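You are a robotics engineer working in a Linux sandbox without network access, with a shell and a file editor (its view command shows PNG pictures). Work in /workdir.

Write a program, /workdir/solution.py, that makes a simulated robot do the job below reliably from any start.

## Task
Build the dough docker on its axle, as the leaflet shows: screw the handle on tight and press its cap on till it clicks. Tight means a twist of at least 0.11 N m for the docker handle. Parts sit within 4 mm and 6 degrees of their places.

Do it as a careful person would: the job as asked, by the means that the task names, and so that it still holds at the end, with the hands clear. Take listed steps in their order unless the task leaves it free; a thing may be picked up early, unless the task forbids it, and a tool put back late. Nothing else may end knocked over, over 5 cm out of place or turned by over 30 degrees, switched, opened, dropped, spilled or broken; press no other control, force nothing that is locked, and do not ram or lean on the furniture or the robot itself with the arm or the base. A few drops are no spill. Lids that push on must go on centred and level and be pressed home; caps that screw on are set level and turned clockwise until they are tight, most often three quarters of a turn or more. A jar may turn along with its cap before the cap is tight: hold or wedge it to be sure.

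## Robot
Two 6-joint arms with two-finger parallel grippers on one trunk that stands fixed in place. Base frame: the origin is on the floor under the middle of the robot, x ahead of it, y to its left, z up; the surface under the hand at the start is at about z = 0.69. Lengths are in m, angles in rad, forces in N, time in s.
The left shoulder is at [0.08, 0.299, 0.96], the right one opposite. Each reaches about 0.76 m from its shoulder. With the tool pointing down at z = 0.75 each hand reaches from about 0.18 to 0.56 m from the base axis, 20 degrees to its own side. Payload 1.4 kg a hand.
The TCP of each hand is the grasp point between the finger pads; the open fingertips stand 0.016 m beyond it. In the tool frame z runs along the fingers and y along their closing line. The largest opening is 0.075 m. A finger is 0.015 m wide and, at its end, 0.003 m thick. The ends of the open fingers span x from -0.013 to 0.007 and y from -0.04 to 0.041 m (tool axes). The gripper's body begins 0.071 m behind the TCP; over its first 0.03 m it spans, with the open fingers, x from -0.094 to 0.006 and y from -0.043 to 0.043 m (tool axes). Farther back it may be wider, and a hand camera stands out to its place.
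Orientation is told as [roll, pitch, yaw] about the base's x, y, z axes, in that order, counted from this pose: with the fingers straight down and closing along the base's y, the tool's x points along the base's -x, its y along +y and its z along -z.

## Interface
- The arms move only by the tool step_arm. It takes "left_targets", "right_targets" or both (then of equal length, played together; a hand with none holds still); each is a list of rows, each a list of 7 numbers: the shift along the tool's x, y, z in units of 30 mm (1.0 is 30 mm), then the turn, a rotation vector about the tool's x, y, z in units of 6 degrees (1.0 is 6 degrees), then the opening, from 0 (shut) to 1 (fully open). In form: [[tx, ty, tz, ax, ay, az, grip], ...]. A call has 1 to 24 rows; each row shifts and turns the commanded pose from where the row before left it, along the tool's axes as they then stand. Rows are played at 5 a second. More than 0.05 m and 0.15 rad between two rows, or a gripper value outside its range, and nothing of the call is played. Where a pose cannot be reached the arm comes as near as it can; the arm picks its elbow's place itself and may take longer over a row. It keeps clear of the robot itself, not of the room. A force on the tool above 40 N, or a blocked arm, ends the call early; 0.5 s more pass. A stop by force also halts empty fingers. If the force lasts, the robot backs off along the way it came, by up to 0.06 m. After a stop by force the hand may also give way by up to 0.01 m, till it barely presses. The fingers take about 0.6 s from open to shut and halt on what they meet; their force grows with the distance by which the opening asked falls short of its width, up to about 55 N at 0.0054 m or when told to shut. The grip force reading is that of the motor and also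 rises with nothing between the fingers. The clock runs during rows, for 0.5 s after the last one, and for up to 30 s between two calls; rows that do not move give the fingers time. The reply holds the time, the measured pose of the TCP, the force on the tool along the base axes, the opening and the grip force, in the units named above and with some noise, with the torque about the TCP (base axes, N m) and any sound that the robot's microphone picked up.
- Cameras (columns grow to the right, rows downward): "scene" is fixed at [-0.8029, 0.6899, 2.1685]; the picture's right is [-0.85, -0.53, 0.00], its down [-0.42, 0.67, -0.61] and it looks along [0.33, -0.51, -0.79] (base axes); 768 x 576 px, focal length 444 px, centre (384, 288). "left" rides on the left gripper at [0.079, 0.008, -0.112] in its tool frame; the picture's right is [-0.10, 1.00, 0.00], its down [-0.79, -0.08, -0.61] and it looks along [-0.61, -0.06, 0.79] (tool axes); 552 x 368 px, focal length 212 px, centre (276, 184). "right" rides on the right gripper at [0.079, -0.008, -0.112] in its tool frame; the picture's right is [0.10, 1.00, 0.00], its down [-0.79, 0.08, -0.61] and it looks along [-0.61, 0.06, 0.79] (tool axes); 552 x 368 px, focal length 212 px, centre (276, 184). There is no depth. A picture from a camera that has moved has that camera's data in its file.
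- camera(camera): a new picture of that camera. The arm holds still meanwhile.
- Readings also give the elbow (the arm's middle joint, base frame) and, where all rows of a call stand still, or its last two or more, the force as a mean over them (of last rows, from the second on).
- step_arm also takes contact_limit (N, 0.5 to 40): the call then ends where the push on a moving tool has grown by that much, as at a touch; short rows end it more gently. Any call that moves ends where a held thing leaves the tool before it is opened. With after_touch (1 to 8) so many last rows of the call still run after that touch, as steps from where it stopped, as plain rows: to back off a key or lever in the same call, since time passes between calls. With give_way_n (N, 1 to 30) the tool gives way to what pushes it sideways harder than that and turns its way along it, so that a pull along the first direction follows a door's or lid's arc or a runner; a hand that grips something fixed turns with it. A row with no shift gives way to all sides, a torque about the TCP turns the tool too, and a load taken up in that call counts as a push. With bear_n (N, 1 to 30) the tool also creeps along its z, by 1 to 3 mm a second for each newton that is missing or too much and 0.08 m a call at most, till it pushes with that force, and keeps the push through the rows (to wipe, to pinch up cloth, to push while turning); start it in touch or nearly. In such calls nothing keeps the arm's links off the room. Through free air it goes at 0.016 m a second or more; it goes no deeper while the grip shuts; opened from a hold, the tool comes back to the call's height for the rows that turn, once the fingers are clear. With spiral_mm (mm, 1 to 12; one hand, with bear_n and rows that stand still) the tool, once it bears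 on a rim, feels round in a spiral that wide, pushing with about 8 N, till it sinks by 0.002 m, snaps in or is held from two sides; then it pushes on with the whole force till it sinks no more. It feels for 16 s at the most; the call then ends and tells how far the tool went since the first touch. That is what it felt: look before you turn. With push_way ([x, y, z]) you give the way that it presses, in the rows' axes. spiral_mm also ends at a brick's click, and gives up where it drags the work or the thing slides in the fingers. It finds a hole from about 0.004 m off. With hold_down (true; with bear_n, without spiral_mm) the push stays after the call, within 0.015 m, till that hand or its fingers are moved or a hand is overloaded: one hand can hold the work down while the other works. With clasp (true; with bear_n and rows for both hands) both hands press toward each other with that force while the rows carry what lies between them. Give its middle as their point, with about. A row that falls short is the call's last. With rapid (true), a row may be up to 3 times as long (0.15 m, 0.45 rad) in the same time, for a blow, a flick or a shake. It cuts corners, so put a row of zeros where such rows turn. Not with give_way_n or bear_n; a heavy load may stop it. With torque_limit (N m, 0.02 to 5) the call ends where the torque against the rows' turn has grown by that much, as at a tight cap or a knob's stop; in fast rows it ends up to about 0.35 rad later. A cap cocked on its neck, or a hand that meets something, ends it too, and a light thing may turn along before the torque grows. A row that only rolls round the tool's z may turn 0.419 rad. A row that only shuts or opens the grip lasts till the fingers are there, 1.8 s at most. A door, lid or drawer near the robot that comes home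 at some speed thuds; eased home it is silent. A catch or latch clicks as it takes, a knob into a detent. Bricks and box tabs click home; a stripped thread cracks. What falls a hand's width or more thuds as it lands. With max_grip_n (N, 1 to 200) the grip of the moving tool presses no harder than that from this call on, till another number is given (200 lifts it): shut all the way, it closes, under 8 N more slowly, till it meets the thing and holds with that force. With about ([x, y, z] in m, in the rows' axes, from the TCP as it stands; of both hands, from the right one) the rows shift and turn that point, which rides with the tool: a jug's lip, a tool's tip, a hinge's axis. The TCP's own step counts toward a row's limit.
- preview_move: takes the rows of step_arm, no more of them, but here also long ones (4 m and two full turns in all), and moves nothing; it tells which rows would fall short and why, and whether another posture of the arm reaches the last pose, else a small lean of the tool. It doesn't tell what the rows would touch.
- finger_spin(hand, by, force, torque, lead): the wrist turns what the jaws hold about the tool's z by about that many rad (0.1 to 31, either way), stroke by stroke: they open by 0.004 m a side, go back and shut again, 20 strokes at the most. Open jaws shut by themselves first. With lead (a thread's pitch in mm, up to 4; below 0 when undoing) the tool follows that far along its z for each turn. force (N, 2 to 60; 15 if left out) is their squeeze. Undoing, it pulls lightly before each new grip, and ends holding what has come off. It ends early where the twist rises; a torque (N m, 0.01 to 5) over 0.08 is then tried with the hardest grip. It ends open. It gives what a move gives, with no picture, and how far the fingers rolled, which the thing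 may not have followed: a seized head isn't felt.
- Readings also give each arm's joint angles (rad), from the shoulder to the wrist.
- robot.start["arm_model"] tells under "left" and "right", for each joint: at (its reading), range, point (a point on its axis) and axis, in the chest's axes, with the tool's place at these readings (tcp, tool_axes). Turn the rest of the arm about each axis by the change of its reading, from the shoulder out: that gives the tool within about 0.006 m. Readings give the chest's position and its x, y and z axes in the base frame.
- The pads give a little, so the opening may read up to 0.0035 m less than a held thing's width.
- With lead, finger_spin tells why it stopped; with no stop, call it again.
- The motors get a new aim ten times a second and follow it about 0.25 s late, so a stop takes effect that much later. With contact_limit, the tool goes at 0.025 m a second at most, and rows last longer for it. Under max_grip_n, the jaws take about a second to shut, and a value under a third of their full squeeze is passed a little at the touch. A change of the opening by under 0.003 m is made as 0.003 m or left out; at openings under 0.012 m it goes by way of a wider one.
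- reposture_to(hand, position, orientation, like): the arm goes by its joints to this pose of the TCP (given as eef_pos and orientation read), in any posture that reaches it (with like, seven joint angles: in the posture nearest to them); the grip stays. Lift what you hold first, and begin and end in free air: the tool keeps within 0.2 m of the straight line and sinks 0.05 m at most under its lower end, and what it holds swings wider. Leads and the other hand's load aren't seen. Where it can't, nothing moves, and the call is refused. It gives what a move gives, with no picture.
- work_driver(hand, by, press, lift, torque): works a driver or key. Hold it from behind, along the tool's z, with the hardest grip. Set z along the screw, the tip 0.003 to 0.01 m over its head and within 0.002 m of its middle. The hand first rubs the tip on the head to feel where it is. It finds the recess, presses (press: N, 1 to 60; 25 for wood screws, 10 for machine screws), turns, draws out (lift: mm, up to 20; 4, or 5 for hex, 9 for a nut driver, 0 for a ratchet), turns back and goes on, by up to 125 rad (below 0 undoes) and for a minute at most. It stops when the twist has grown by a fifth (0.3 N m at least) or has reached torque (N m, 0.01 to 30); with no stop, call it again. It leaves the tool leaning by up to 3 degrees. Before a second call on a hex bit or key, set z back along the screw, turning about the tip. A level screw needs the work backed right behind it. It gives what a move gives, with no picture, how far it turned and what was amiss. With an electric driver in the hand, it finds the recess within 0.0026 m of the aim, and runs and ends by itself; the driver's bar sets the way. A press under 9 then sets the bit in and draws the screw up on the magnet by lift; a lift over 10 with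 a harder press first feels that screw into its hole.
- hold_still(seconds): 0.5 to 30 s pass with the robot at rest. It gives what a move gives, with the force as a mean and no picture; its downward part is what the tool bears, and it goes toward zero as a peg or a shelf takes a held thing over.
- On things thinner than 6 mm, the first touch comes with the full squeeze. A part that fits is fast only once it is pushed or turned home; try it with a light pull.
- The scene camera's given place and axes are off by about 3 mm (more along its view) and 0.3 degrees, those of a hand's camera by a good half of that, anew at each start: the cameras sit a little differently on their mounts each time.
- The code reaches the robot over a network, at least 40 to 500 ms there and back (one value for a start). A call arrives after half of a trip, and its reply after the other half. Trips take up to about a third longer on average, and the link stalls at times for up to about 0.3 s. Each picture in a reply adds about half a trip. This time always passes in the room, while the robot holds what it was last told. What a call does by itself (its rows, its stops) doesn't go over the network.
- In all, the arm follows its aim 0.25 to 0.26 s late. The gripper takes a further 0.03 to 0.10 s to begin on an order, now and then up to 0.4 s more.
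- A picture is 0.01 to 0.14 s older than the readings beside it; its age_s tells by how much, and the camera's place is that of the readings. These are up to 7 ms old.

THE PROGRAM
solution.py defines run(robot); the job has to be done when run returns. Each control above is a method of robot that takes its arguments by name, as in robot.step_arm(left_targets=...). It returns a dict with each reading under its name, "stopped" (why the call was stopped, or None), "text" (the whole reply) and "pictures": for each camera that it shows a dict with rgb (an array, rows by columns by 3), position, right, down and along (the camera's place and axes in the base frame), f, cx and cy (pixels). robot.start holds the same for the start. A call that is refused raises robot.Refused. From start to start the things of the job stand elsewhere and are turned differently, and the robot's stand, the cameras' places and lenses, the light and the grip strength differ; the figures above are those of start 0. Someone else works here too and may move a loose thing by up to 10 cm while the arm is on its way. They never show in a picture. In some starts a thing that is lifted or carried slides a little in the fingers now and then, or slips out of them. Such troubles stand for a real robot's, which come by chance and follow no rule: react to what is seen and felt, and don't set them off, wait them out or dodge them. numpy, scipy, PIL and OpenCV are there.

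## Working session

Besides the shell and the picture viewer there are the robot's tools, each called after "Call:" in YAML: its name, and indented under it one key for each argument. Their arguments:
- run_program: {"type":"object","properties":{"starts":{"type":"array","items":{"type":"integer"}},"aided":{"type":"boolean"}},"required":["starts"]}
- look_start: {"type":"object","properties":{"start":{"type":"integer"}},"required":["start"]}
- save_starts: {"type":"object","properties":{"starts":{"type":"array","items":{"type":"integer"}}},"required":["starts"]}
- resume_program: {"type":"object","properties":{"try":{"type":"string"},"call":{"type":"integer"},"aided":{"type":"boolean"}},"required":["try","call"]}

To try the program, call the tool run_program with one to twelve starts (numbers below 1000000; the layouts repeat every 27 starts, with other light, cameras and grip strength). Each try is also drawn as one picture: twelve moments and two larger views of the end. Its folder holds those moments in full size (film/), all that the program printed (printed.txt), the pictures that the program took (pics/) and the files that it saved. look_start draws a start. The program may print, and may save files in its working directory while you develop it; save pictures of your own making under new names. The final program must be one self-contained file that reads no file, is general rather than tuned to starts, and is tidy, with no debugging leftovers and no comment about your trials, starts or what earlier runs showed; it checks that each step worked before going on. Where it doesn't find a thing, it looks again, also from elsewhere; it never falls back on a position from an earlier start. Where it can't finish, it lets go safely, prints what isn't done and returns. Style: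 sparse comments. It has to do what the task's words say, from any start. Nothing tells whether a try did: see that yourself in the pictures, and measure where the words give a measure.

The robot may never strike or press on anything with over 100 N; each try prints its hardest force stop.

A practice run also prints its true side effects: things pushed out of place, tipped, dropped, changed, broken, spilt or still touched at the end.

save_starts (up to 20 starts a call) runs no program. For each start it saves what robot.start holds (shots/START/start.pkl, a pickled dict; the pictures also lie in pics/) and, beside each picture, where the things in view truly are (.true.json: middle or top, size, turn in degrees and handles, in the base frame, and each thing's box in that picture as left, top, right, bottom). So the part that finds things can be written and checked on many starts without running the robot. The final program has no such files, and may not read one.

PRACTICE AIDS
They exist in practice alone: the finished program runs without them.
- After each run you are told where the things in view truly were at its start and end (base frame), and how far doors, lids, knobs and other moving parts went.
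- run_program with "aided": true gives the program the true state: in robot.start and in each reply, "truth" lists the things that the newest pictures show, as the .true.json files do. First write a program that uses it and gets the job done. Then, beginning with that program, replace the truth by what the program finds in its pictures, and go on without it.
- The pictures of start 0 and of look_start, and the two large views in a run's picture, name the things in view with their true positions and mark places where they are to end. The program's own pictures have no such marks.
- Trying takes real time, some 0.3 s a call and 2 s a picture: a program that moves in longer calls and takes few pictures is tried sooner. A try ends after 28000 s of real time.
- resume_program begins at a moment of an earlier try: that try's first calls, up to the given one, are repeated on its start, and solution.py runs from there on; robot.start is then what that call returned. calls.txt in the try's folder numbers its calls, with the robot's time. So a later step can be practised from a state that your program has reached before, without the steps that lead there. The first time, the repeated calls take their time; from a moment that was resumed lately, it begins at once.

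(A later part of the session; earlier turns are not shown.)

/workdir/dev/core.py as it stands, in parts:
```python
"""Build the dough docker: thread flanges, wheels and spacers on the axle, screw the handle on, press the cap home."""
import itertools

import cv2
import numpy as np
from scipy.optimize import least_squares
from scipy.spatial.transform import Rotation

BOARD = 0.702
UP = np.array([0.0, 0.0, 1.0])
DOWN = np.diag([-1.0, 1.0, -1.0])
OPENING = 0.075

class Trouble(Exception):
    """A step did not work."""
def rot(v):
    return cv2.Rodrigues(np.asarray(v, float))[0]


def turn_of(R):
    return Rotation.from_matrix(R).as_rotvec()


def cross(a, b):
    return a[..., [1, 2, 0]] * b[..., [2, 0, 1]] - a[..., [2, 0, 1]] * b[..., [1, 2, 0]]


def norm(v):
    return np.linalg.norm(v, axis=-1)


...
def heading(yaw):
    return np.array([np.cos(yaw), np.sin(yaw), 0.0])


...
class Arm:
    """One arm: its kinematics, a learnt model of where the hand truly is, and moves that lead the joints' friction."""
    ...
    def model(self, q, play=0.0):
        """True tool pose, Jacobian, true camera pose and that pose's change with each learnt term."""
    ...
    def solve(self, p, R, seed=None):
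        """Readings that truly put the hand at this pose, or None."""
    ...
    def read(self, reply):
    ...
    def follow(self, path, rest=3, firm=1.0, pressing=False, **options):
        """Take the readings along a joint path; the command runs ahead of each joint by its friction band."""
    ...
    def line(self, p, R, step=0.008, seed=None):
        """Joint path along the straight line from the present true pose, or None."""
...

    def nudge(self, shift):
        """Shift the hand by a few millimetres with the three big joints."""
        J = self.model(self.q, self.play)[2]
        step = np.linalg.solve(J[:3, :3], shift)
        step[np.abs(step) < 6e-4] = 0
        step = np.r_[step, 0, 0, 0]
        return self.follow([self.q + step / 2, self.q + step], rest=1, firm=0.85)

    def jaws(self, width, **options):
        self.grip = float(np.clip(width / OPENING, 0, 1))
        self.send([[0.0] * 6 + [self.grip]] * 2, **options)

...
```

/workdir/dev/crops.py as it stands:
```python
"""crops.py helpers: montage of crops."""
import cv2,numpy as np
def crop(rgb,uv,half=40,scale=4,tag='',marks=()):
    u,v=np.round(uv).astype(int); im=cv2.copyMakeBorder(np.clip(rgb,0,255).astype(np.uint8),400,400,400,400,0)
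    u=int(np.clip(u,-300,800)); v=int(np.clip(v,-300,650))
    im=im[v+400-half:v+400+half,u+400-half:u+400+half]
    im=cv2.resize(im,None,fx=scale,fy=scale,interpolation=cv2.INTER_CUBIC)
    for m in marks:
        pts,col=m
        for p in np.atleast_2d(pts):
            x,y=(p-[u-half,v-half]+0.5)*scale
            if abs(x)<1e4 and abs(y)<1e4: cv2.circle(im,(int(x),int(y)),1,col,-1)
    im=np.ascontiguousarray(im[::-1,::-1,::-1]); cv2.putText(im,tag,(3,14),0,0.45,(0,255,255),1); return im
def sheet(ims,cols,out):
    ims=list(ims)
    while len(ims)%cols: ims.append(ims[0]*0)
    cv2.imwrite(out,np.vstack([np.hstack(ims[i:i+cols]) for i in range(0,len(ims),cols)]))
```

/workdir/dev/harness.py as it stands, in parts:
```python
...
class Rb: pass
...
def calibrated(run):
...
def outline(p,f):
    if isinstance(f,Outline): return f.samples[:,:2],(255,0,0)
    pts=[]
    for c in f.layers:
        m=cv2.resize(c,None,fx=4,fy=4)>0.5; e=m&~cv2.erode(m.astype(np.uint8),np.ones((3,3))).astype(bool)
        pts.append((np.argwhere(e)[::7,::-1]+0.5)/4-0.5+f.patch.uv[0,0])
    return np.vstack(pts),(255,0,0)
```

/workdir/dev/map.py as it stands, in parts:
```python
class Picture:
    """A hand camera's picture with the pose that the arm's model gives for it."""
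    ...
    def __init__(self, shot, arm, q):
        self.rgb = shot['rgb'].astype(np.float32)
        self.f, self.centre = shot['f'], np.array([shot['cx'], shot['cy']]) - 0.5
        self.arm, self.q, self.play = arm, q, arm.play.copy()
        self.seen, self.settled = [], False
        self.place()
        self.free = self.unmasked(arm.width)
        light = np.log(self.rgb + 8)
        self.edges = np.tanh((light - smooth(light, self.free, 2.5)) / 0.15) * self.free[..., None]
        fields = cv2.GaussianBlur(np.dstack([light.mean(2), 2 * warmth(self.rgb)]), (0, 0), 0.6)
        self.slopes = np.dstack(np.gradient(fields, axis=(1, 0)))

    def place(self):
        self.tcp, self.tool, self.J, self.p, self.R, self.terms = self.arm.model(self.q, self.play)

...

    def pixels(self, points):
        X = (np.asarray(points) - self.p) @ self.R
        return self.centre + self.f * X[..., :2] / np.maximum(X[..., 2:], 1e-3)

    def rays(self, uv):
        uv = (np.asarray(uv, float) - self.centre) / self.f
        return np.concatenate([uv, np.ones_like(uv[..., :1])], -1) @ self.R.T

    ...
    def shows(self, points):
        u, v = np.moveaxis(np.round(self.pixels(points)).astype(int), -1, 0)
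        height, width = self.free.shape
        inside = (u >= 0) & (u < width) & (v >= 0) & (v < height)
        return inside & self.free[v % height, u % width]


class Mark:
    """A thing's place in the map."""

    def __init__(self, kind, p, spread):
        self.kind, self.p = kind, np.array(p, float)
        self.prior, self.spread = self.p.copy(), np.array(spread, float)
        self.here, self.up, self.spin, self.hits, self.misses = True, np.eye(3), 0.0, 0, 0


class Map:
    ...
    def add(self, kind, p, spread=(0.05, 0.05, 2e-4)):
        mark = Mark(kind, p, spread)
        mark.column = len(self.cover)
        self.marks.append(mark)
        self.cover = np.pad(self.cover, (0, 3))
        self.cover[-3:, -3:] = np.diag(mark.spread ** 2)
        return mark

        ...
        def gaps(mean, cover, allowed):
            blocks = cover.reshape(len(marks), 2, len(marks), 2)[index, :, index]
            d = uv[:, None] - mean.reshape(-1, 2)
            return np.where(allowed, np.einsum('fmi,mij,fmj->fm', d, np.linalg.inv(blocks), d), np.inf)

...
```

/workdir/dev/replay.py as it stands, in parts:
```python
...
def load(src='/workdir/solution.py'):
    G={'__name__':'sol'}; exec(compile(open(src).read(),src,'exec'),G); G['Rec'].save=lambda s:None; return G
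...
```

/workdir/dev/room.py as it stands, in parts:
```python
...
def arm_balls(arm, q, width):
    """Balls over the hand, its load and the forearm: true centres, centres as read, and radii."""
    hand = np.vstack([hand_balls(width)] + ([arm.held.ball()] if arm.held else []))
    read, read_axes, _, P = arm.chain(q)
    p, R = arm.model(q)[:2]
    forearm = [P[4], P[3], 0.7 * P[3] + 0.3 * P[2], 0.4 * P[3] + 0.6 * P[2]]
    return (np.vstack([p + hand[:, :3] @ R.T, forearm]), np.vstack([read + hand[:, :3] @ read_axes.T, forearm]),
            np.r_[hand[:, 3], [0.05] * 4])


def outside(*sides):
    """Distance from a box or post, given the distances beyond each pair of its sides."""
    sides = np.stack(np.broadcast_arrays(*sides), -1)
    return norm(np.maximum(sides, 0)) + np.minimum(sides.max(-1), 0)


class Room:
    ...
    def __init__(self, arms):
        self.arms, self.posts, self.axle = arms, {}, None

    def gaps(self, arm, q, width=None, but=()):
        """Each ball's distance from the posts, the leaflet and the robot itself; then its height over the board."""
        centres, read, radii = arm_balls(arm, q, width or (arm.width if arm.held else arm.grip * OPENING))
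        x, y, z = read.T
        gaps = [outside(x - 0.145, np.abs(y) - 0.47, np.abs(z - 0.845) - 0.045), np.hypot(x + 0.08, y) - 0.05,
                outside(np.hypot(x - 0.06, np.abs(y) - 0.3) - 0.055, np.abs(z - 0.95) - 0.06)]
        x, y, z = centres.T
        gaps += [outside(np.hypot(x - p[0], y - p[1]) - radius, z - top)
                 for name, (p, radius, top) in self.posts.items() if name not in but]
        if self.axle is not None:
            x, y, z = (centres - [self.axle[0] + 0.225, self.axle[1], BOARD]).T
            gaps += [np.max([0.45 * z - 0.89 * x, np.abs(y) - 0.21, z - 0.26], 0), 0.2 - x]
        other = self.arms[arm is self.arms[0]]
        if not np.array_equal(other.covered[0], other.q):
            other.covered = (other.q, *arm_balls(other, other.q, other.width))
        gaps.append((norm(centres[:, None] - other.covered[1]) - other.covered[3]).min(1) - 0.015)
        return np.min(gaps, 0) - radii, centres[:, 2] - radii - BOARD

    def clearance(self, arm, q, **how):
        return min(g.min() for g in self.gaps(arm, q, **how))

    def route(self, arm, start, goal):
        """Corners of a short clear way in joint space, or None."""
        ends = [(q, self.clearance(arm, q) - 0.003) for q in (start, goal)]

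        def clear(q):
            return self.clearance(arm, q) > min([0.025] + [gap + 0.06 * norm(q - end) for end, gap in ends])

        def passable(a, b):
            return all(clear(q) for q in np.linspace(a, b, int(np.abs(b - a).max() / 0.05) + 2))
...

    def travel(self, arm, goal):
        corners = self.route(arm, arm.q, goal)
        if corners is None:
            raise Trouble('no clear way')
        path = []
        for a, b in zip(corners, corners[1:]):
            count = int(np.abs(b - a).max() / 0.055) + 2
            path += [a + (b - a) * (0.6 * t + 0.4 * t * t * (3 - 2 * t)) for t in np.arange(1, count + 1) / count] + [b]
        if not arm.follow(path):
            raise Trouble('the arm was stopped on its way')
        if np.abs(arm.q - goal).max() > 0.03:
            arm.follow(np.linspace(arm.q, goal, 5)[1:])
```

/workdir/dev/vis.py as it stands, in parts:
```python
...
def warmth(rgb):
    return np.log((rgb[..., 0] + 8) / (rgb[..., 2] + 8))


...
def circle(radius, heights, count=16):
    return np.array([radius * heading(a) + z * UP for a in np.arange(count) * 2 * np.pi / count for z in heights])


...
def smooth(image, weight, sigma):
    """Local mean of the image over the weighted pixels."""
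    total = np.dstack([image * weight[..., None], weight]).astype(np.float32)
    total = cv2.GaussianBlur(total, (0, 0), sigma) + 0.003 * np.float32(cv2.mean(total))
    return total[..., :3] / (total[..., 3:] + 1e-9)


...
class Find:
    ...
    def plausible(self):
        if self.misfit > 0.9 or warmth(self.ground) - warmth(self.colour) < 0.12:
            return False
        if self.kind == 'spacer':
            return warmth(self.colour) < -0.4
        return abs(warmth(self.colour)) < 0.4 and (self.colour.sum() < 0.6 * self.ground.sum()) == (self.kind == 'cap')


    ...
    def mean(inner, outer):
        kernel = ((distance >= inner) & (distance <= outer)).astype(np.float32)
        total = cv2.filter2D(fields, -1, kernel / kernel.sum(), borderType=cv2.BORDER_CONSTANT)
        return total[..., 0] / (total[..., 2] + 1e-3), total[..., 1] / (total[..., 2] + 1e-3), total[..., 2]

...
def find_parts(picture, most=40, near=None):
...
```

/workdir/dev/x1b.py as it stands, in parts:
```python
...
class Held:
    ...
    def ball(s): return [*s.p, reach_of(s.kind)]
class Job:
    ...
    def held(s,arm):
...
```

```bash
cd /workdir; cat > dev/solid.py <<'E'


def square(half, corner, heights):
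    return np.array([np.sqrt(2) * (half - corner) * heading(a) + corner * heading(a + b) + z * UP
                     for a in np.pi / 4 + np.arange(4) * np.pi / 2 for b in np.linspace(-1, 1, 4) * np.pi / 4 for z in heights])


# Convex pieces from the top down, each with the weight of its outline.
SOLIDS = {
    'handle': [(circle(0.0076, [0.035]), 1), (circle(0.0076, [0.035, 0.027]), 1), (square(0.0126, 0.0062, [0.027]), 1),
               (square(0.0126, 0.0062, [0.027, -0.029]), 1), (circle(0.012, [-0.029, -0.035]), 0.7)],
    'tip': [(np.vstack([circle(0.003, [0]), circle(0.004, [-0.002, -0.012])]), 3), (circle(0.0048, [-0.012, -0.04]), 1)],
    'block': [(circle(0.0048, [0.16, 0.0275]), 1), (circle(0.0125, [0.0275]), 1), (square(0.038, 0.0005, [0]), 0.5),
              (square(0.038, 0.0005, [0, -0.045]), 1)]}
SOLIDS['rod'] = SOLIDS['block'][:2]


def contour(picture, kind, p, axes):
    """Pixels, normals and weights along the visible outlines of a solid's pieces."""
    samples, fronts = [], []
    for points, weight in SOLIDS[kind][::1 if (picture.p - p) @ axes[:, 2] > 0 else -1]:
        uv = picture.pixels(p + points @ axes.T)
        hull = uv[cv2.convexHull(uv.astype(np.float32), returnPoints=False)[:, 0]]
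        edges = np.vstack([hull[1:], hull[:1]]) - hull
        lengths = norm(edges) + 1e-9
        inward, ends = edges[:, ::-1] * [-1, 1] / lengths[:, None], np.cumsum(lengths)
        along = (np.arange(60) + 0.5) / 60 * ends[-1]
        k = np.searchsorted(ends, along)
        at = hull[k] + edges[k] * (1 - (ends[k] - along) / lengths[k])[:, None]
        shown = np.full(60, weight * ends[-1])
        for normals, offsets in fronts:
            shown *= np.clip(-(at @ normals.T - offsets).min(1) - 0.2, 0, 1)
        fronts.append((inward, (inward * hull).sum(1)))
        samples.append(np.column_stack([at, inward[k], shown]))
    samples = np.vstack(samples).astype(np.float32)
    return samples[samples[:, 4] > 0]


def edginess(picture, samples, shifts, faint=0.04):
    """For each shift, how well the picture's edges run along the contour: 0 to 1."""
    uv = (samples[:, :2] + shifts[:, None]).astype(np.float32)
    slopes = cv2.remap(picture.slopes, uv, None, cv2.INTER_CUBIC if len(shifts) == 1 else cv2.INTER_LINEAR)
    normal, other = samples[:, 2], samples[:, 3]
    a, b, c, d = np.moveaxis(slopes, -1, 0)
    across = np.square(a * normal + c * other) + np.square(b * normal + d * other)
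    sharp = np.sqrt(across) / (np.sqrt(3 * (a * a + b * b + c * c + d * d) - 2 * across) + faint)
    free = cv2.remap(picture.free.view(np.uint8), uv, None, cv2.INTER_NEAREST)
    return np.where(free, sharp, 0.02 / (0.02 + faint)) @ samples[:, 4] / samples[:, 4].sum()


class Outline:
    """A solid fitted to a picture's edges near p: level, or with a hinge sliding along its axis and tipping about p."""

    def __init__(self, picture, kind, p, up=np.eye(3), reach=0.004, spin=None, hinge=None):
        self.kind, still = kind, np.zeros((1, 2))
        span = int(reach * picture.f / norm(p - picture.p)) + 1
        shifts = np.mgrid[-span:span + 1, -span:span + 1].reshape(2, -1).T
        shifts = shifts[norm(shifts) <= span]

        def pose(v):
            axes = up if hinge is None else rot(0.04 * v[3] * hinge) @ up
            normal = axes[:, 2] if hinge is None else cross(axes[:, 2], hinge)
            ray = picture.rays(picture.pixels(p) + v[:2])
            return picture.p + ray * ((p - picture.p) @ normal) / (ray @ normal), axes, 0.1 * v[2]

        def score(v, shifts=still, faint=0.15):
            at, axes, turn = pose(v)
            self.samples = contour(picture, kind, at, axes @ rot([0, 0, turn]))
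            return edginess(picture, self.samples, shifts, faint)

        tries = []
        for turn, tip in itertools.product(np.arange(8) * np.pi / 16 if spin is None else [spin], [0] if hinge is None else range(-8, 9)):
            scores = score(np.r_[0, 0, turn / 0.1, tip], shifts, 0.04)
            tries.append((scores.max(), np.r_[shifts[scores.argmax()], turn / 0.1, tip]))
        free = np.eye(4)[[True, True, spin is None, hinge is not None]]
        ways = [a + b for a, b in itertools.combinations([0 * free[0], *free, *-free], 2) if (a + b).any()]
        results = []
        for _, v in sorted(tries, key=lambda t: -t[0])[:2]:
            best = score(v)[0]
            for step in (0.8, 0.3, 0.1):
                for _ in range(8):
                    better, moved = max(((score(v + step * way)[0], v + step * way) for way in ways), key=lambda t: t[0])
                    if better <= best:
                        break
                    best, v = better, moved
            results.append((best, v))
        v = max(results, key=lambda t: t[0])[1]
        self.p, self.up, self.spin = pose(v)
        self.misfit, self.uv = 1 - score(v, faint=0.04)[0], picture.pixels(self.p)


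def scan(pictures, kind, z, up=np.eye(3)):
    """The place at which a solid's outline stands out best in all these pictures together, and by how much."""
    cell, tile = 0.003, 20
    places = np.stack(np.meshgrid(0.12 + cell * np.arange(200), -0.6 + cell * np.arange(440), [z]), -1)[:, :, 0]
    total, count = np.zeros((2, *places.shape[:2]), np.float32)
    for picture in pictures:
        shown = picture.shows(places) & (norm(places - picture.p) < 0.6)
        scores = np.zeros_like(total)
        for row, column in itertools.product(range(0, 440, tile), range(0, 200, tile)):
            box = np.s_[row:row + tile, column:column + tile]
            if shown[box].any():
                here = places[box][shown[box]]
                samples = contour(picture, kind, here.mean(0), up)[::3]
                scores[box][shown[box]] = edginess(picture, samples, picture.pixels(here) - picture.pixels(here.mean(0)))
        scores = cv2.dilate(scores, np.ones((3, 3), np.uint8))[..., None]
        total += shown * (scores - smooth(scores, shown, 6))[..., 0]
        count += shown
    total = cv2.GaussianBlur(total / (count + 2), (0, 0), 0.8)
    scan.total = total
    return places.reshape(-1, 3)[total.argmax()], total.max()
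E
sed -i 's/    return total\[..., :3\] \/ (total\[..., 3:\] + 1e-9)/    return total[..., :-1] \/ (total[..., -1:] + 1e-9)/; s/np.float32(cv2.mean(total))/np.float32(cv2.mean(total)[:total.shape[2]])/' dev/vis.py
cat > /tmp/t12.py <<'E'
exec(open('/workdir/dev/harness.py').read())
ims=[]
for run in ('013','009'):
  arms,P=calibrated(run); P=P[:14]
  for kind,z in (('rod',0.747),('handle',0.737)):
    t0=time.time(); p,s=scan(P,kind,z); T=scan.total.copy(); ims.append(np.clip(T*1200,0,255).astype(np.uint8))
    o=[]
    for k in range(4):
        v,u=np.unravel_index(T.argmax(),T.shape); o.append((round(0.12+0.003*u,3),round(-0.6+0.003*v,3),round(float(T.max()),3))); T[max(v-8,0):v+9,max(u-8,0):u+9]=0
    print(run,kind,[tuple(map(float,x)) for x in o],round(time.time()-t0,1))
cv2.imwrite('/tmp/v119.png',cv2.resize(np.hstack(ims),None,fx=1.5,fy=1.5))
E
python3 /tmp/t12.py
```

```text
013 rod [(0.411, 0.138, 0.185), (0.663, 0.345, 0.09), (0.687, -0.066, 0.064), (0.69, 0.348, 0.063)] 0.7
013 handle [(0.483, -0.183, 0.128), (0.66, 0.192, 0.114), (0.414, 0.141, 0.088), (0.468, 0.039, 0.086)] 1.2
009 rod [(0.12, -0.6, 0.0), (0.12, -0.6, 0.0), (0.12, -0.6, 0.0), (0.12, -0.6, 0.0)] 0.0
009 handle [(0.12, -0.6, 0.0), (0.12, -0.6, 0.0), (0.12, -0.6, 0.0), (0.12, -0.6, 0.0)] 0.0
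```

View /tmp/v119.png

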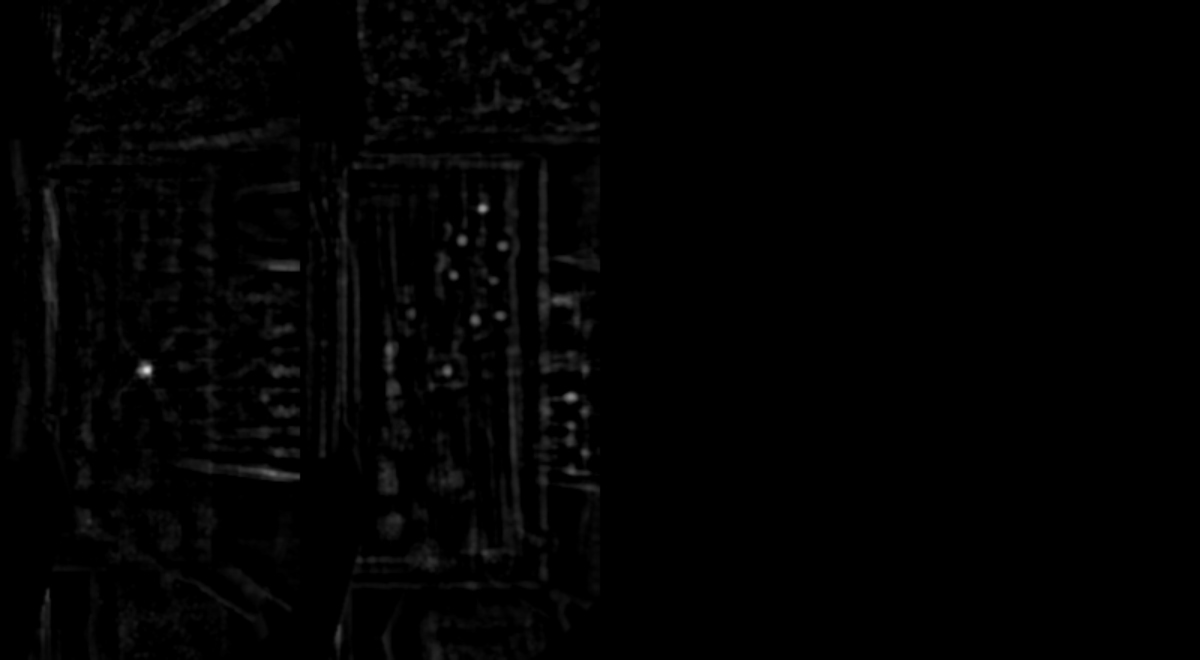

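```bash
cd /workdir; cat > /tmp/t13.py <<'E'
exec(open('/workdir/dev/harness.py').read())
o=[]
for st in range(29):
    rb=Rb(); rb.start=pickle.load(open(f'/workdir/shots/{st}/start.pkl','rb'))
    for side in('left','right'):
        a=Arm(rb,side); pic=Picture(rb.start['pictures'][side],a,a.q); F=[f for f in find_parts(pic) if f.misfit<0.64]
        if F: o.append((np.median([warmth(f.ground) for f in F]),np.median(warmth(pic.rgb[300:360,200:350])),np.median([f.ground.mean() for f in F]),len(F),np.median([f.misfit for f in F])))
o=np.array(o); print(np.percentile(o,[0,10,50,90,100],axis=0)); print(np.percentile(o[:,0]-o[:,1],[0,10,50,90,100]))
E
python3 /tmp/t13.py; grep -n "def find_parts" -A14 dev/vis.py
```

```text
[[  0.4812  -0.1068  80.25     1.       0.346 ]
 [  0.5276  -0.0681  90.3333   1.       0.3854]
 [  0.5769  -0.0211 110.3333   9.       0.4514]
 [  0.6428   0.0396 126.3333  12.       0.5122]
 [  0.6754   0.1139 157.      15.       0.6228]]
[0.5516 0.5691 0.593  0.6281 0.6394]
231:def find_parts(picture, most=40, near=None):
232-    near = picture.p if near is None else near
233-    finds = []
234-    likely = [(kinds, top) for kinds, top in candidates(picture) if len(kinds) == 1 or pierced(picture, top)]
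235-    for kinds, top in sorted(likely, key=lambda c: norm(c[1] - near))[:most]:
236-        tries = [Find(picture, k, np.r_[top[:2], BOARD + SHAPES[k][2] / 2]) for k in kinds]
237-        best = min(tries, key=lambda f: f.misfit)
238-        if best.plausible() and all(norm(best.p - f.p) > 0.015 for f in finds):
239-            finds.append(best)
240-    return finds
```

```bash
cd /workdir; cat > /tmp/t14.py <<'E'
import pickle,glob,json,numpy as np
L=pickle.load(open(glob.glob('/workdir/runs/013*')[0]+'/log.pkl','rb')); seen=set()
for i,(n,k,r) in enumerate(L):
    for t in r.get('truth') or []:
        if t['name'] in('handle cap','docker axle') and str(t['centre']) not in seen and len(seen)<14: seen.add(str(t['centre'])); print(i,t['name'],t['centre'],t['size'],t['yaw'],t['tilt'],t['foot_top_z'])
for s in range(29):
    o=set()
    for f in glob.glob(f'/workdir/shots/{s}/pics/*.true.json'):
        for t in json.load(open(f))['things']:
            if t['tilt']>0 or abs(t['foot_top_z'][0]-0.702)>0.0005 or t['name'] in ('handle cap','docker axle'): o.add(str((t['name'],t['centre'],t['yaw'],t['tilt'],t['foot_top_z'])))
    if o: print(s,*o)
E
python3 /tmp/t14.py; grep -E "down 0|over " runs/010*/notes.txt | cut -c1-90 | sed -n 1,40p
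```

```text
8 ('pin wheel', [0.564, 0.419, 0.701], -125.0, 22, [0.683, 0.72])
10 ('pin wheel', [0.664, 0.301, 0.701], 109.0, 21, [0.684, 0.718])
21 ('pin wheel', [0.653, 0.312, 0.705], -59.0, 30, [0.681, 0.728])
[41] hover err [ 6.4806 -4.4353  2.0884] [ -6.0504 -11.03    -1.0918]
[52] hover err [-0.849  -1.4242 -0.9073] [-6.2982  3.4122 -2.8337]
[61] over [2.7288 3.2027 1.7832] [ 4.8109 -0.2346  2.0435]
[62] over [0.0485 0.3064 1.3975] [-0.8578 -2.9291 15.0869]
[64] down 0.008 [-1.7757 -0.9852 -0.2772] [-0.2 -0.3  1.8]
[66] down 0.016 [-0.7953  0.3259  0.5643] [ 0.3 -0.7 -0.5]
[68] down 0.03 [ 1.6639 -1.2915  3.4296] [ 0.2 -0.3  2.2]
[70] down 0.07 [ 4.5051 -7.3383 29.8698] [-5.3  2.6 18.1]
[80] hover err [ 0.012  -0.7525 -1.0847] [ 9.249  -2.5701 -2.4704]
[89] over [0.2303 0.4294 2.8241] [-2.0325 -0.8521 -1.1597]
[91] down 0.008 [-0.2156 -0.1271  1.4734] [ 1.1 -1.   0.5]
[93] down 0.016 [ 0.4954 -0.7976  1.9294] [-0.4 -0.5  0.8]
[95] down 0.03 [-0.6527  0.0256  0.912 ] [0.2 0.4 1.1]
[97] down 0.07 [ 0.6575 -0.6061  1.2132] [-0.7  0.8  0.3]
[106] hover err [ 0.6875 -1.1276  1.3727] [ 1.2608 -2.5865 -0.5139]
[115] over [ 0.6869 -1.6089  1.2785] [ 2.8271  3.7031 -1.9632]
[116] over [ 0.0584 -1.1306  2.4711] [ 2.7475  3.6535 -2.2075]
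[117] over [-1.0913 -0.4524  1.5302] [ 1.2225  0.3713 -3.8061]
[118] over [-0.9617 -0.3234  1.5251] [ 0.0852 -0.3931 -4.7148]
[119] over [-0.8309 -0.2476  1.6589] [-0.0929 -0.4241 -4.3853]
[122] down 0.008 [0.0774 0.7469 0.5905] [-0.8 -0.4  0.1]
[124] down 0.016 [-0.2224  0.1069  0.2765] [0.6 0.2 1.5]
[126] down 0.03 [-0.0105  0.428  -0.3927] [ 1.  -0.8  1.2]
[128] down 0.07 [-0.3511  0.4247  0.0404] [0.3 0.  1.2]
[137] hover err [-0.4496 -0.1521 -0.8212] [-3.8844  2.6676  1.705 ]
[146] over [-0.7003  1.5913  0.1731] [ 2.788  -3.2272  0.0609]
[147] over [-0.2928  2.1715 -0.0288] [-1.0907 -1.5175 -1.5549]
[148] over [-0.2837  2.1248 -0.0792] [-1.2981 -1.3458 -0.5339]
[149] over [ 0.1925 -0.2358  0.7045] [-0.8504  1.5261  4.3468]
[151] down 0.008 [-1.7842  0.8091 -0.2885] [0.3 0.9 0.9]
[153] down 0.016 [-1.0969  0.7093 -1.04  ] [-0.3 -0.9  1. ]
[155] down 0.03 [-1.2976  0.8473 -0.6196] [-0.1  0.6  0.4]
[157] down 0.07 [-0.224   0.5013 -0.4947] [ 0.2 -0.8  0.9]
```

```bash
cd /workdir; cat > /tmp/t15.py <<'E'
exec(open('/workdir/dev/harness.py').read()); import json,collections
for run in ('010','013'):
    L=pickle.load(open(glob.glob('/workdir/runs/%s*'%run)[0]+'/log.pkl','rb')); print(collections.Counter(t['name'] for n,k,r in L for t in r.get('truth') or []))
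os.system("grep -ih -E 'cap|axle' /workdir/runs/013*/notes.txt | cut -c1-120 | head -12")
ims=[]
for s in (8,10,21):
    for c in ('left','right','scene'):
        T=json.load(open(f'/workdir/shots/{s}/pics/000_{c}.true.json'))['things']; im=cv2.imread(f'/workdir/shots/{s}/pics/000_{c}.png')[...,::-1]
        for t in T:
            if t['tilt']>0 and 'box' in t: b=t['box']; ims.append(crop(im,[(b[0]+b[2])/2,(b[1]+b[3])/2],48,4,'%d %s'%(s,c)))
sheet(ims,4,'/tmp/v120.png')
E
python3 /tmp/t15.py
```

```text
[155] pick cap [0.3429 0.0261 0.7095] yaw -1.3689 score 0.0267
[171] cap down 0.006 p [0.4132 0.1379 0.9973] yaw -45.0 F [-0.1  0.8  0.3] T [-0.02  0.01 -0.01] w 0.0245
[173] cap down 0.01 p [0.4125 0.1379 0.9915] yaw -44.8 F [ 2.1 -1.   1.3] T [0.01 0.04 0.01] w 0.0245
[175] cap down 0.014 p [0.4134 0.1375 0.99  ] yaw -44.8 F [0.5 0.  1.9] T [0.06 0.01 0.03] w 0.0245
[177] cap down 0.018 p [0.4152 0.1373 0.9899] yaw -44.5 F [ 1.8 -0.5  2.2] T [ 0.07  0.03 -0.04] w 0.0245
Counter({'pin wheel': 1134, 'spacer ring': 972, 'end flange': 324, 'docker handle': 162})
Counter({'pin wheel': 1771, 'spacer ring': 1518, 'end flange': 506, 'docker handle': 253})
```

View /tmp/v120.png

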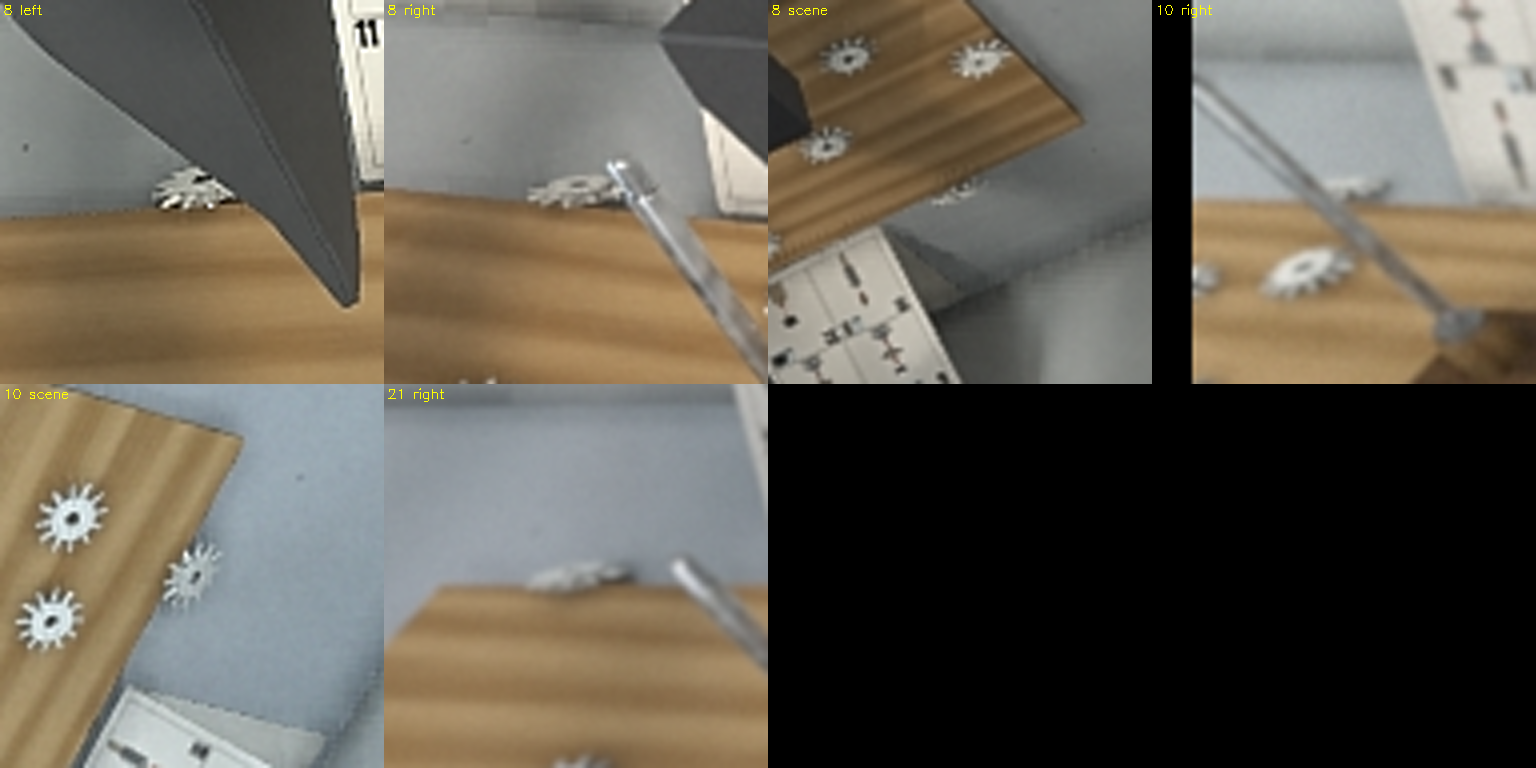

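```bash
cd /workdir; python3 - <<'E'
m=open('dev/map.py').read()
a=m.index("        light = np.log(self.rgb + 8)"); b=m.index("    def place(self)")
m=m[:a]+'''
    @cached_property
    def edges(self):
        light = np.log(self.rgb + 8)
        return np.tanh((light - smooth(light, self.free, 2.5)) / 0.15) * self.free[..., None]

    @cached_property
    def slopes(self):
        fields = np.dstack([np.log(self.rgb + 8).mean(2), 2 * warmth(self.rgb)])
        return np.dstack(np.gradient(cv2.GaussianBlur(fields, (0, 0), 0.6), axis=(1, 0)))

    def forget(self):
        self.rgb = self.edges = self.slopes = self.free = None

'''+m[b:]
m=m.replace('''    def pixels(self, points):''','''    def hide(self, points):
        if ((points - self.p) @ self.R[:, 2]).min() > 0.01:
            hull = cv2.convexHull(np.round(np.clip(self.pixels(points), -9999, 9999)).astype(np.int32))
            self.free = cv2.fillConvexPoly(self.free.astype(np.uint8), hull, 0) > 0

    def pixels(self, points):''')
m=m.replace('''        return inside & self.free[v % height, u % width]
''','''        return inside & self.free[v % height, u % width]

    def wooden(self, points):
        u, v = np.moveaxis(np.round(self.pixels(points)).astype(int), -1, 0)
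        height, width = self.free.shape
        return warmth(self.rgb[v % height, u % width]) > 0.3
''')
m=m.replace("self.here, self.up, self.spin, self.hits, self.misses = True, np.eye(3), 0.0, 0, 0","self.here, self.up, self.spin, self.hits, self.failures = True, np.eye(3), 0.0, 0, 0")
open('dev/map.py','w').write(m)

c=open('dev/core.py').read()
c=c.replace("import itertools\n","import itertools\nfrom functools import cached_property\n").replace("from scipy.optimize import least_squares\n","")
a=c.index("    def nudge(self"); b=c.index("    def jaws(self")
c=c[:a]+'''    def glide(self, p, R, step=0.008, **options):
        path = self.line(p, R, step)
        if path is None:
            raise Trouble('a place is out of reach')
        return self.follow(path, **options)

    def move(self, p, R, step=0.008):
        """Go straight to a pose in free air."""
        for _ in range(3):
            if not self.glide(p, R, step):
                raise Trouble('the hand was stopped')
            if norm(self.pose()[0] - p) < 0.008:
                return
        raise Trouble('the hand falls short')

    def centre(self, point, aim, within=0.0008):
        """Bring a point of the tool onto the aim, to within so much sideways, with the three big joints."""
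        kick = np.zeros(3)
        for _ in range(6):
            p, R, J = self.model(self.q, self.play)[:3]
            error = aim - p - R @ point
            if norm(error[:2]) < within and abs(error[2]) < 2 * within:
                break
            step = np.linalg.solve(J[:3, :3], error)
            step[np.abs(step) < 6e-4] = 0
            before, stride = self.q, np.r_[step + kick * (kick * step > 0), 0, 0, 0]
            self.follow([before + stride / 2, before + stride], rest=1, firm=0.85)
            stuck = (self.q - before)[:3] * np.sign(step) < 0.3 * np.abs(step)
            kick = np.where(stuck, kick + 0.1 * self.band[:3] * np.sign(step), 0)
        p, R = self.pose()
        return norm((aim - p - R @ point)[:2])

'''+c[b:]
open('dev/core.py','w').write(c)

s=open('dev/solid.py').read()
s=s.replace("def scan(pictures, kind, z, up=np.eye(3)):\n    \"\"\"The place at which a solid's outline stands out best in all these pictures together, and by how much.\"\"\"","def scan(pictures, kind, z, wood, taken=(), up=np.eye(3)):\n    \"\"\"Where a solid, wooden at these points, stands out best in all the pictures together, and by how much.\"\"\"")
s=s.replace("    total, count = np.zeros((2,","    total, count, strange = np.zeros((3,")
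s=s.replace("        count += shown\n","        count += shown\n        strange += shown * (picture.shows(places[:, :, None] + wood) & ~picture.wooden(places[:, :, None] + wood)).mean(2)\n")
s=s.replace("    scan.total = total\n","    total[strange > 0.2 * count] = 0\n    for p, radius in taken:\n        total[norm(places[..., :2] - p[:2]) < radius] = 0\n")
open('dev/solid.py','w').write(s)

r=open('dev/room.py').read()
r=r.replace("([arm.held.ball()] if arm.held else [])","([arm.held.balls()] if arm.held else [])")
r=r.replace("self.arms, self.posts, self.axle = arms, {}, None","self.arms, self.posts, self.block = arms, {}, None")
a=r.index("        if self.axle is not None:"); b=r.index("        other = self.arms[")
r=r[:a]+'''        if self.block:
            x, y, z = ((centres - self.block.p) @ rot([0, 0, self.block.spin])).T
            gaps += [outside(np.abs(x) - 0.038, np.abs(y) - 0.038, z), 0.425 - x,
                     np.max([0.45 * (z + 0.045) - 0.89 * (x - 0.225), np.abs(y) - 0.21, z - 0.215], 0)]
        else:
            gaps.append(z - TIP)
'''+r[b:]
a=r.index("    def route(self"); b=r.index("    def travel(self")
r=r[:a]+'''    def vias(self, arm, start, goal):
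        """Postures to go round by: over the straight way, and for an empty hand also drawn in toward the shoulder."""
        dice = np.random.default_rng(0)
        (p, R), (to, axes) = arm.model(start)[:2], arm.model(goal)[:2]
        vias = []
        for t in np.clip(dice.uniform(-0.3, 1.3, 90), 0, 1):
            at = p + t * (to - p) + dice.normal(size=3) * dice.uniform(0, 0.07)
            at[2] = dice.uniform(at[2], max(p[2], to[2], TIP) + 0.07)
            vias.append(arm.solve(at, rot(t * turn_of(axes @ R.T)) @ R, start + t * (goal - start)))
        drawn = start + (goal - start) * np.clip(dice.uniform(-0.3, 1.3, (20 if arm.held else 120, 1)), 0, 1)
        drawn[:, 1:4] += dice.uniform(0, 1, (len(drawn), 1)) * (self.TUCKED - drawn[:, 1:4])
        drawn += dice.normal(size=drawn.shape) * [0.2, 0.15, 0.25, 0.2, 0.1, 0.1]
        vias += list(np.clip(drawn, arm.limits[:, 0] + 0.1, arm.limits[:, 1] - 0.1))
        return [q for q in vias if q is not None and q[2] > 0.5]

    def route(self, arm, start, goal, margin):
        """Corners of a short clear way in joint space, or None."""
        ends = [(q, self.clearance(arm, q) - 0.003) for q in (start, goal)]

        def clear(q):
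            return self.clearance(arm, q) > min([margin] + [gap + 2 * margin * norm(q - end) for end, gap in ends])

        def passable(a, b):
            return all(clear(q) for q in np.linspace(a, b, int(np.abs(b - a).max() / 0.04) + 2))

        def length(*corners):
            return norm(np.diff(corners, axis=0) * [1, 1, 1, 0.3, 0.3, 0.3]).sum()

        if passable(start, goal):
            return [start, goal]
        outs, backs = [], []
        for via in sorted(filter(clear, self.vias(arm, start, goal)), key=lambda q: length(start, q, goal)):
            out, back = passable(start, via), passable(goal, via)
            if out and back:
                return [start, via, goal]
            outs += [via] * out
            backs += [via] * back
        pairs = sorted(itertools.product(outs, backs), key=lambda pair: length(start, *pair, goal))
        return next(([start, a, b, goal] for a, b in pairs[:150] if passable(a, b)), None)

'''+r[b:]
r=r.replace('''        corners = self.route(arm, arm.q, goal)
''','''        corners = self.route(arm, arm.q, goal, 0.025) or self.route(arm, arm.q, goal, 0.012)
''').replace("raise Trouble('the arm was stopped on its way')","raise Trouble('the arm was stopped')")
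r+='''
    def park(self, arm):
        goal = np.r_[-0.5, self.TUCKED, 1.57, 0]
        if np.abs(arm.q - goal).max() > 0.1:
            self.travel(arm, goal)
'''
open('dev/room.py','w').write(r)
c=open('dev/core.py').read()
c=c.replace("BOARD = 0.702\n","BOARD = 0.702\n# Heights of the block's top, the axle's collar, its shoulder and its tip.\nBLOCK, COLLAR, SHOULDER, TIP = BOARD + np.array([0.045, 0.0725, 0.205, 0.217])\n")
open('dev/core.py','w').write(c)
v=open('dev/vis.py').read()
v=v.replace("self.misfit > 0.9 or","self.misfit > 0.8 or")
open('dev/vis.py','w').write(v)
E
sed -n '/^class Find/,/^def from_above/p' dev/vis.py
```

```text
class Find:
    """A thing fitted to a picture near p: in its own plane, or also in distance and in tilt about a given axis."""

    def __init__(self, picture, kind, p, up=np.eye(3), reach=0.004, spin=None, depth=False, hinge=None):
        self.kind, self.p, self.up, self.spin, self.misfit = kind, p, up, spin or 0.0, 9.0
        bounds = circle(reach_of(kind) + 0.005, (-0.007, 0.007)) @ up.T
        patch = Patch(picture, p + bounds)
        if patch.size < 50:
            return
        distance = norm(p - picture.p)
        pixel = max(distance / picture.f, 0.0007)
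        spins = [self.spin] if spin is not None or kind != 'wheel' else np.arange(6) * PIN_PITCH / 6
        tries = [(*patch.seek(patch.draw(kind, p, up, s, 0.9), int(reach / pixel) + 2), s) for s in spins]
        _, shift, spin = max(tries, key=lambda result: result[0])
        ray = picture.rays(picture.pixels(p) + shift)
        p = picture.p + ray * (distance / norm(ray) if depth else (p - picture.p) @ up[:, 2] / (ray @ up[:, 2]))
        patch = self.patch = Patch(picture, p + bounds)
        if patch.size < 50:
            return
        ways = np.array([up[:, 0], up[:, 1], 3 * (p - picture.p) / distance]) * pixel

        def residual(v):
            shape = np.r_[v[2:], 0, 0]
            self.p, self.spin = p + shape[:3] @ ways, spin + 0.05 * v[1]
            self.up = up if hinge is None else rot(0.04 * shape[3] * hinge) @ up
            self.layers = patch.draw(kind, self.p, self.up, self.spin, 0.9 * np.exp(0.3 * v[0]))
            return np.r_[patch.explain(self.layers), 10 * v[0], 3 * shape[3]]

        descend(residual, np.zeros(4 + depth + (hinge is not None)))
        self.misfit, self.uv = patch.misfit(), picture.pixels(self.p)
        self.colour = np.median(patch.colours(self.layers[0]), 0)
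        ground = patch.colours(patch.ground)
        self.ground = np.median(ground[warmth(ground) >= np.median(warmth(ground))], 0)

    def plausible(self):
        if self.misfit > 0.8 or warmth(self.ground) - warmth(self.colour) < 0.12:
            return False
        if self.kind == 'spacer':
            return warmth(self.colour) < -0.4
        return abs(warmth(self.colour)) < 0.4 and (self.colour.sum() < 0.6 * self.ground.sum()) == (self.kind == 'cap')


def from_above(picture, z, cell=0.002):
```

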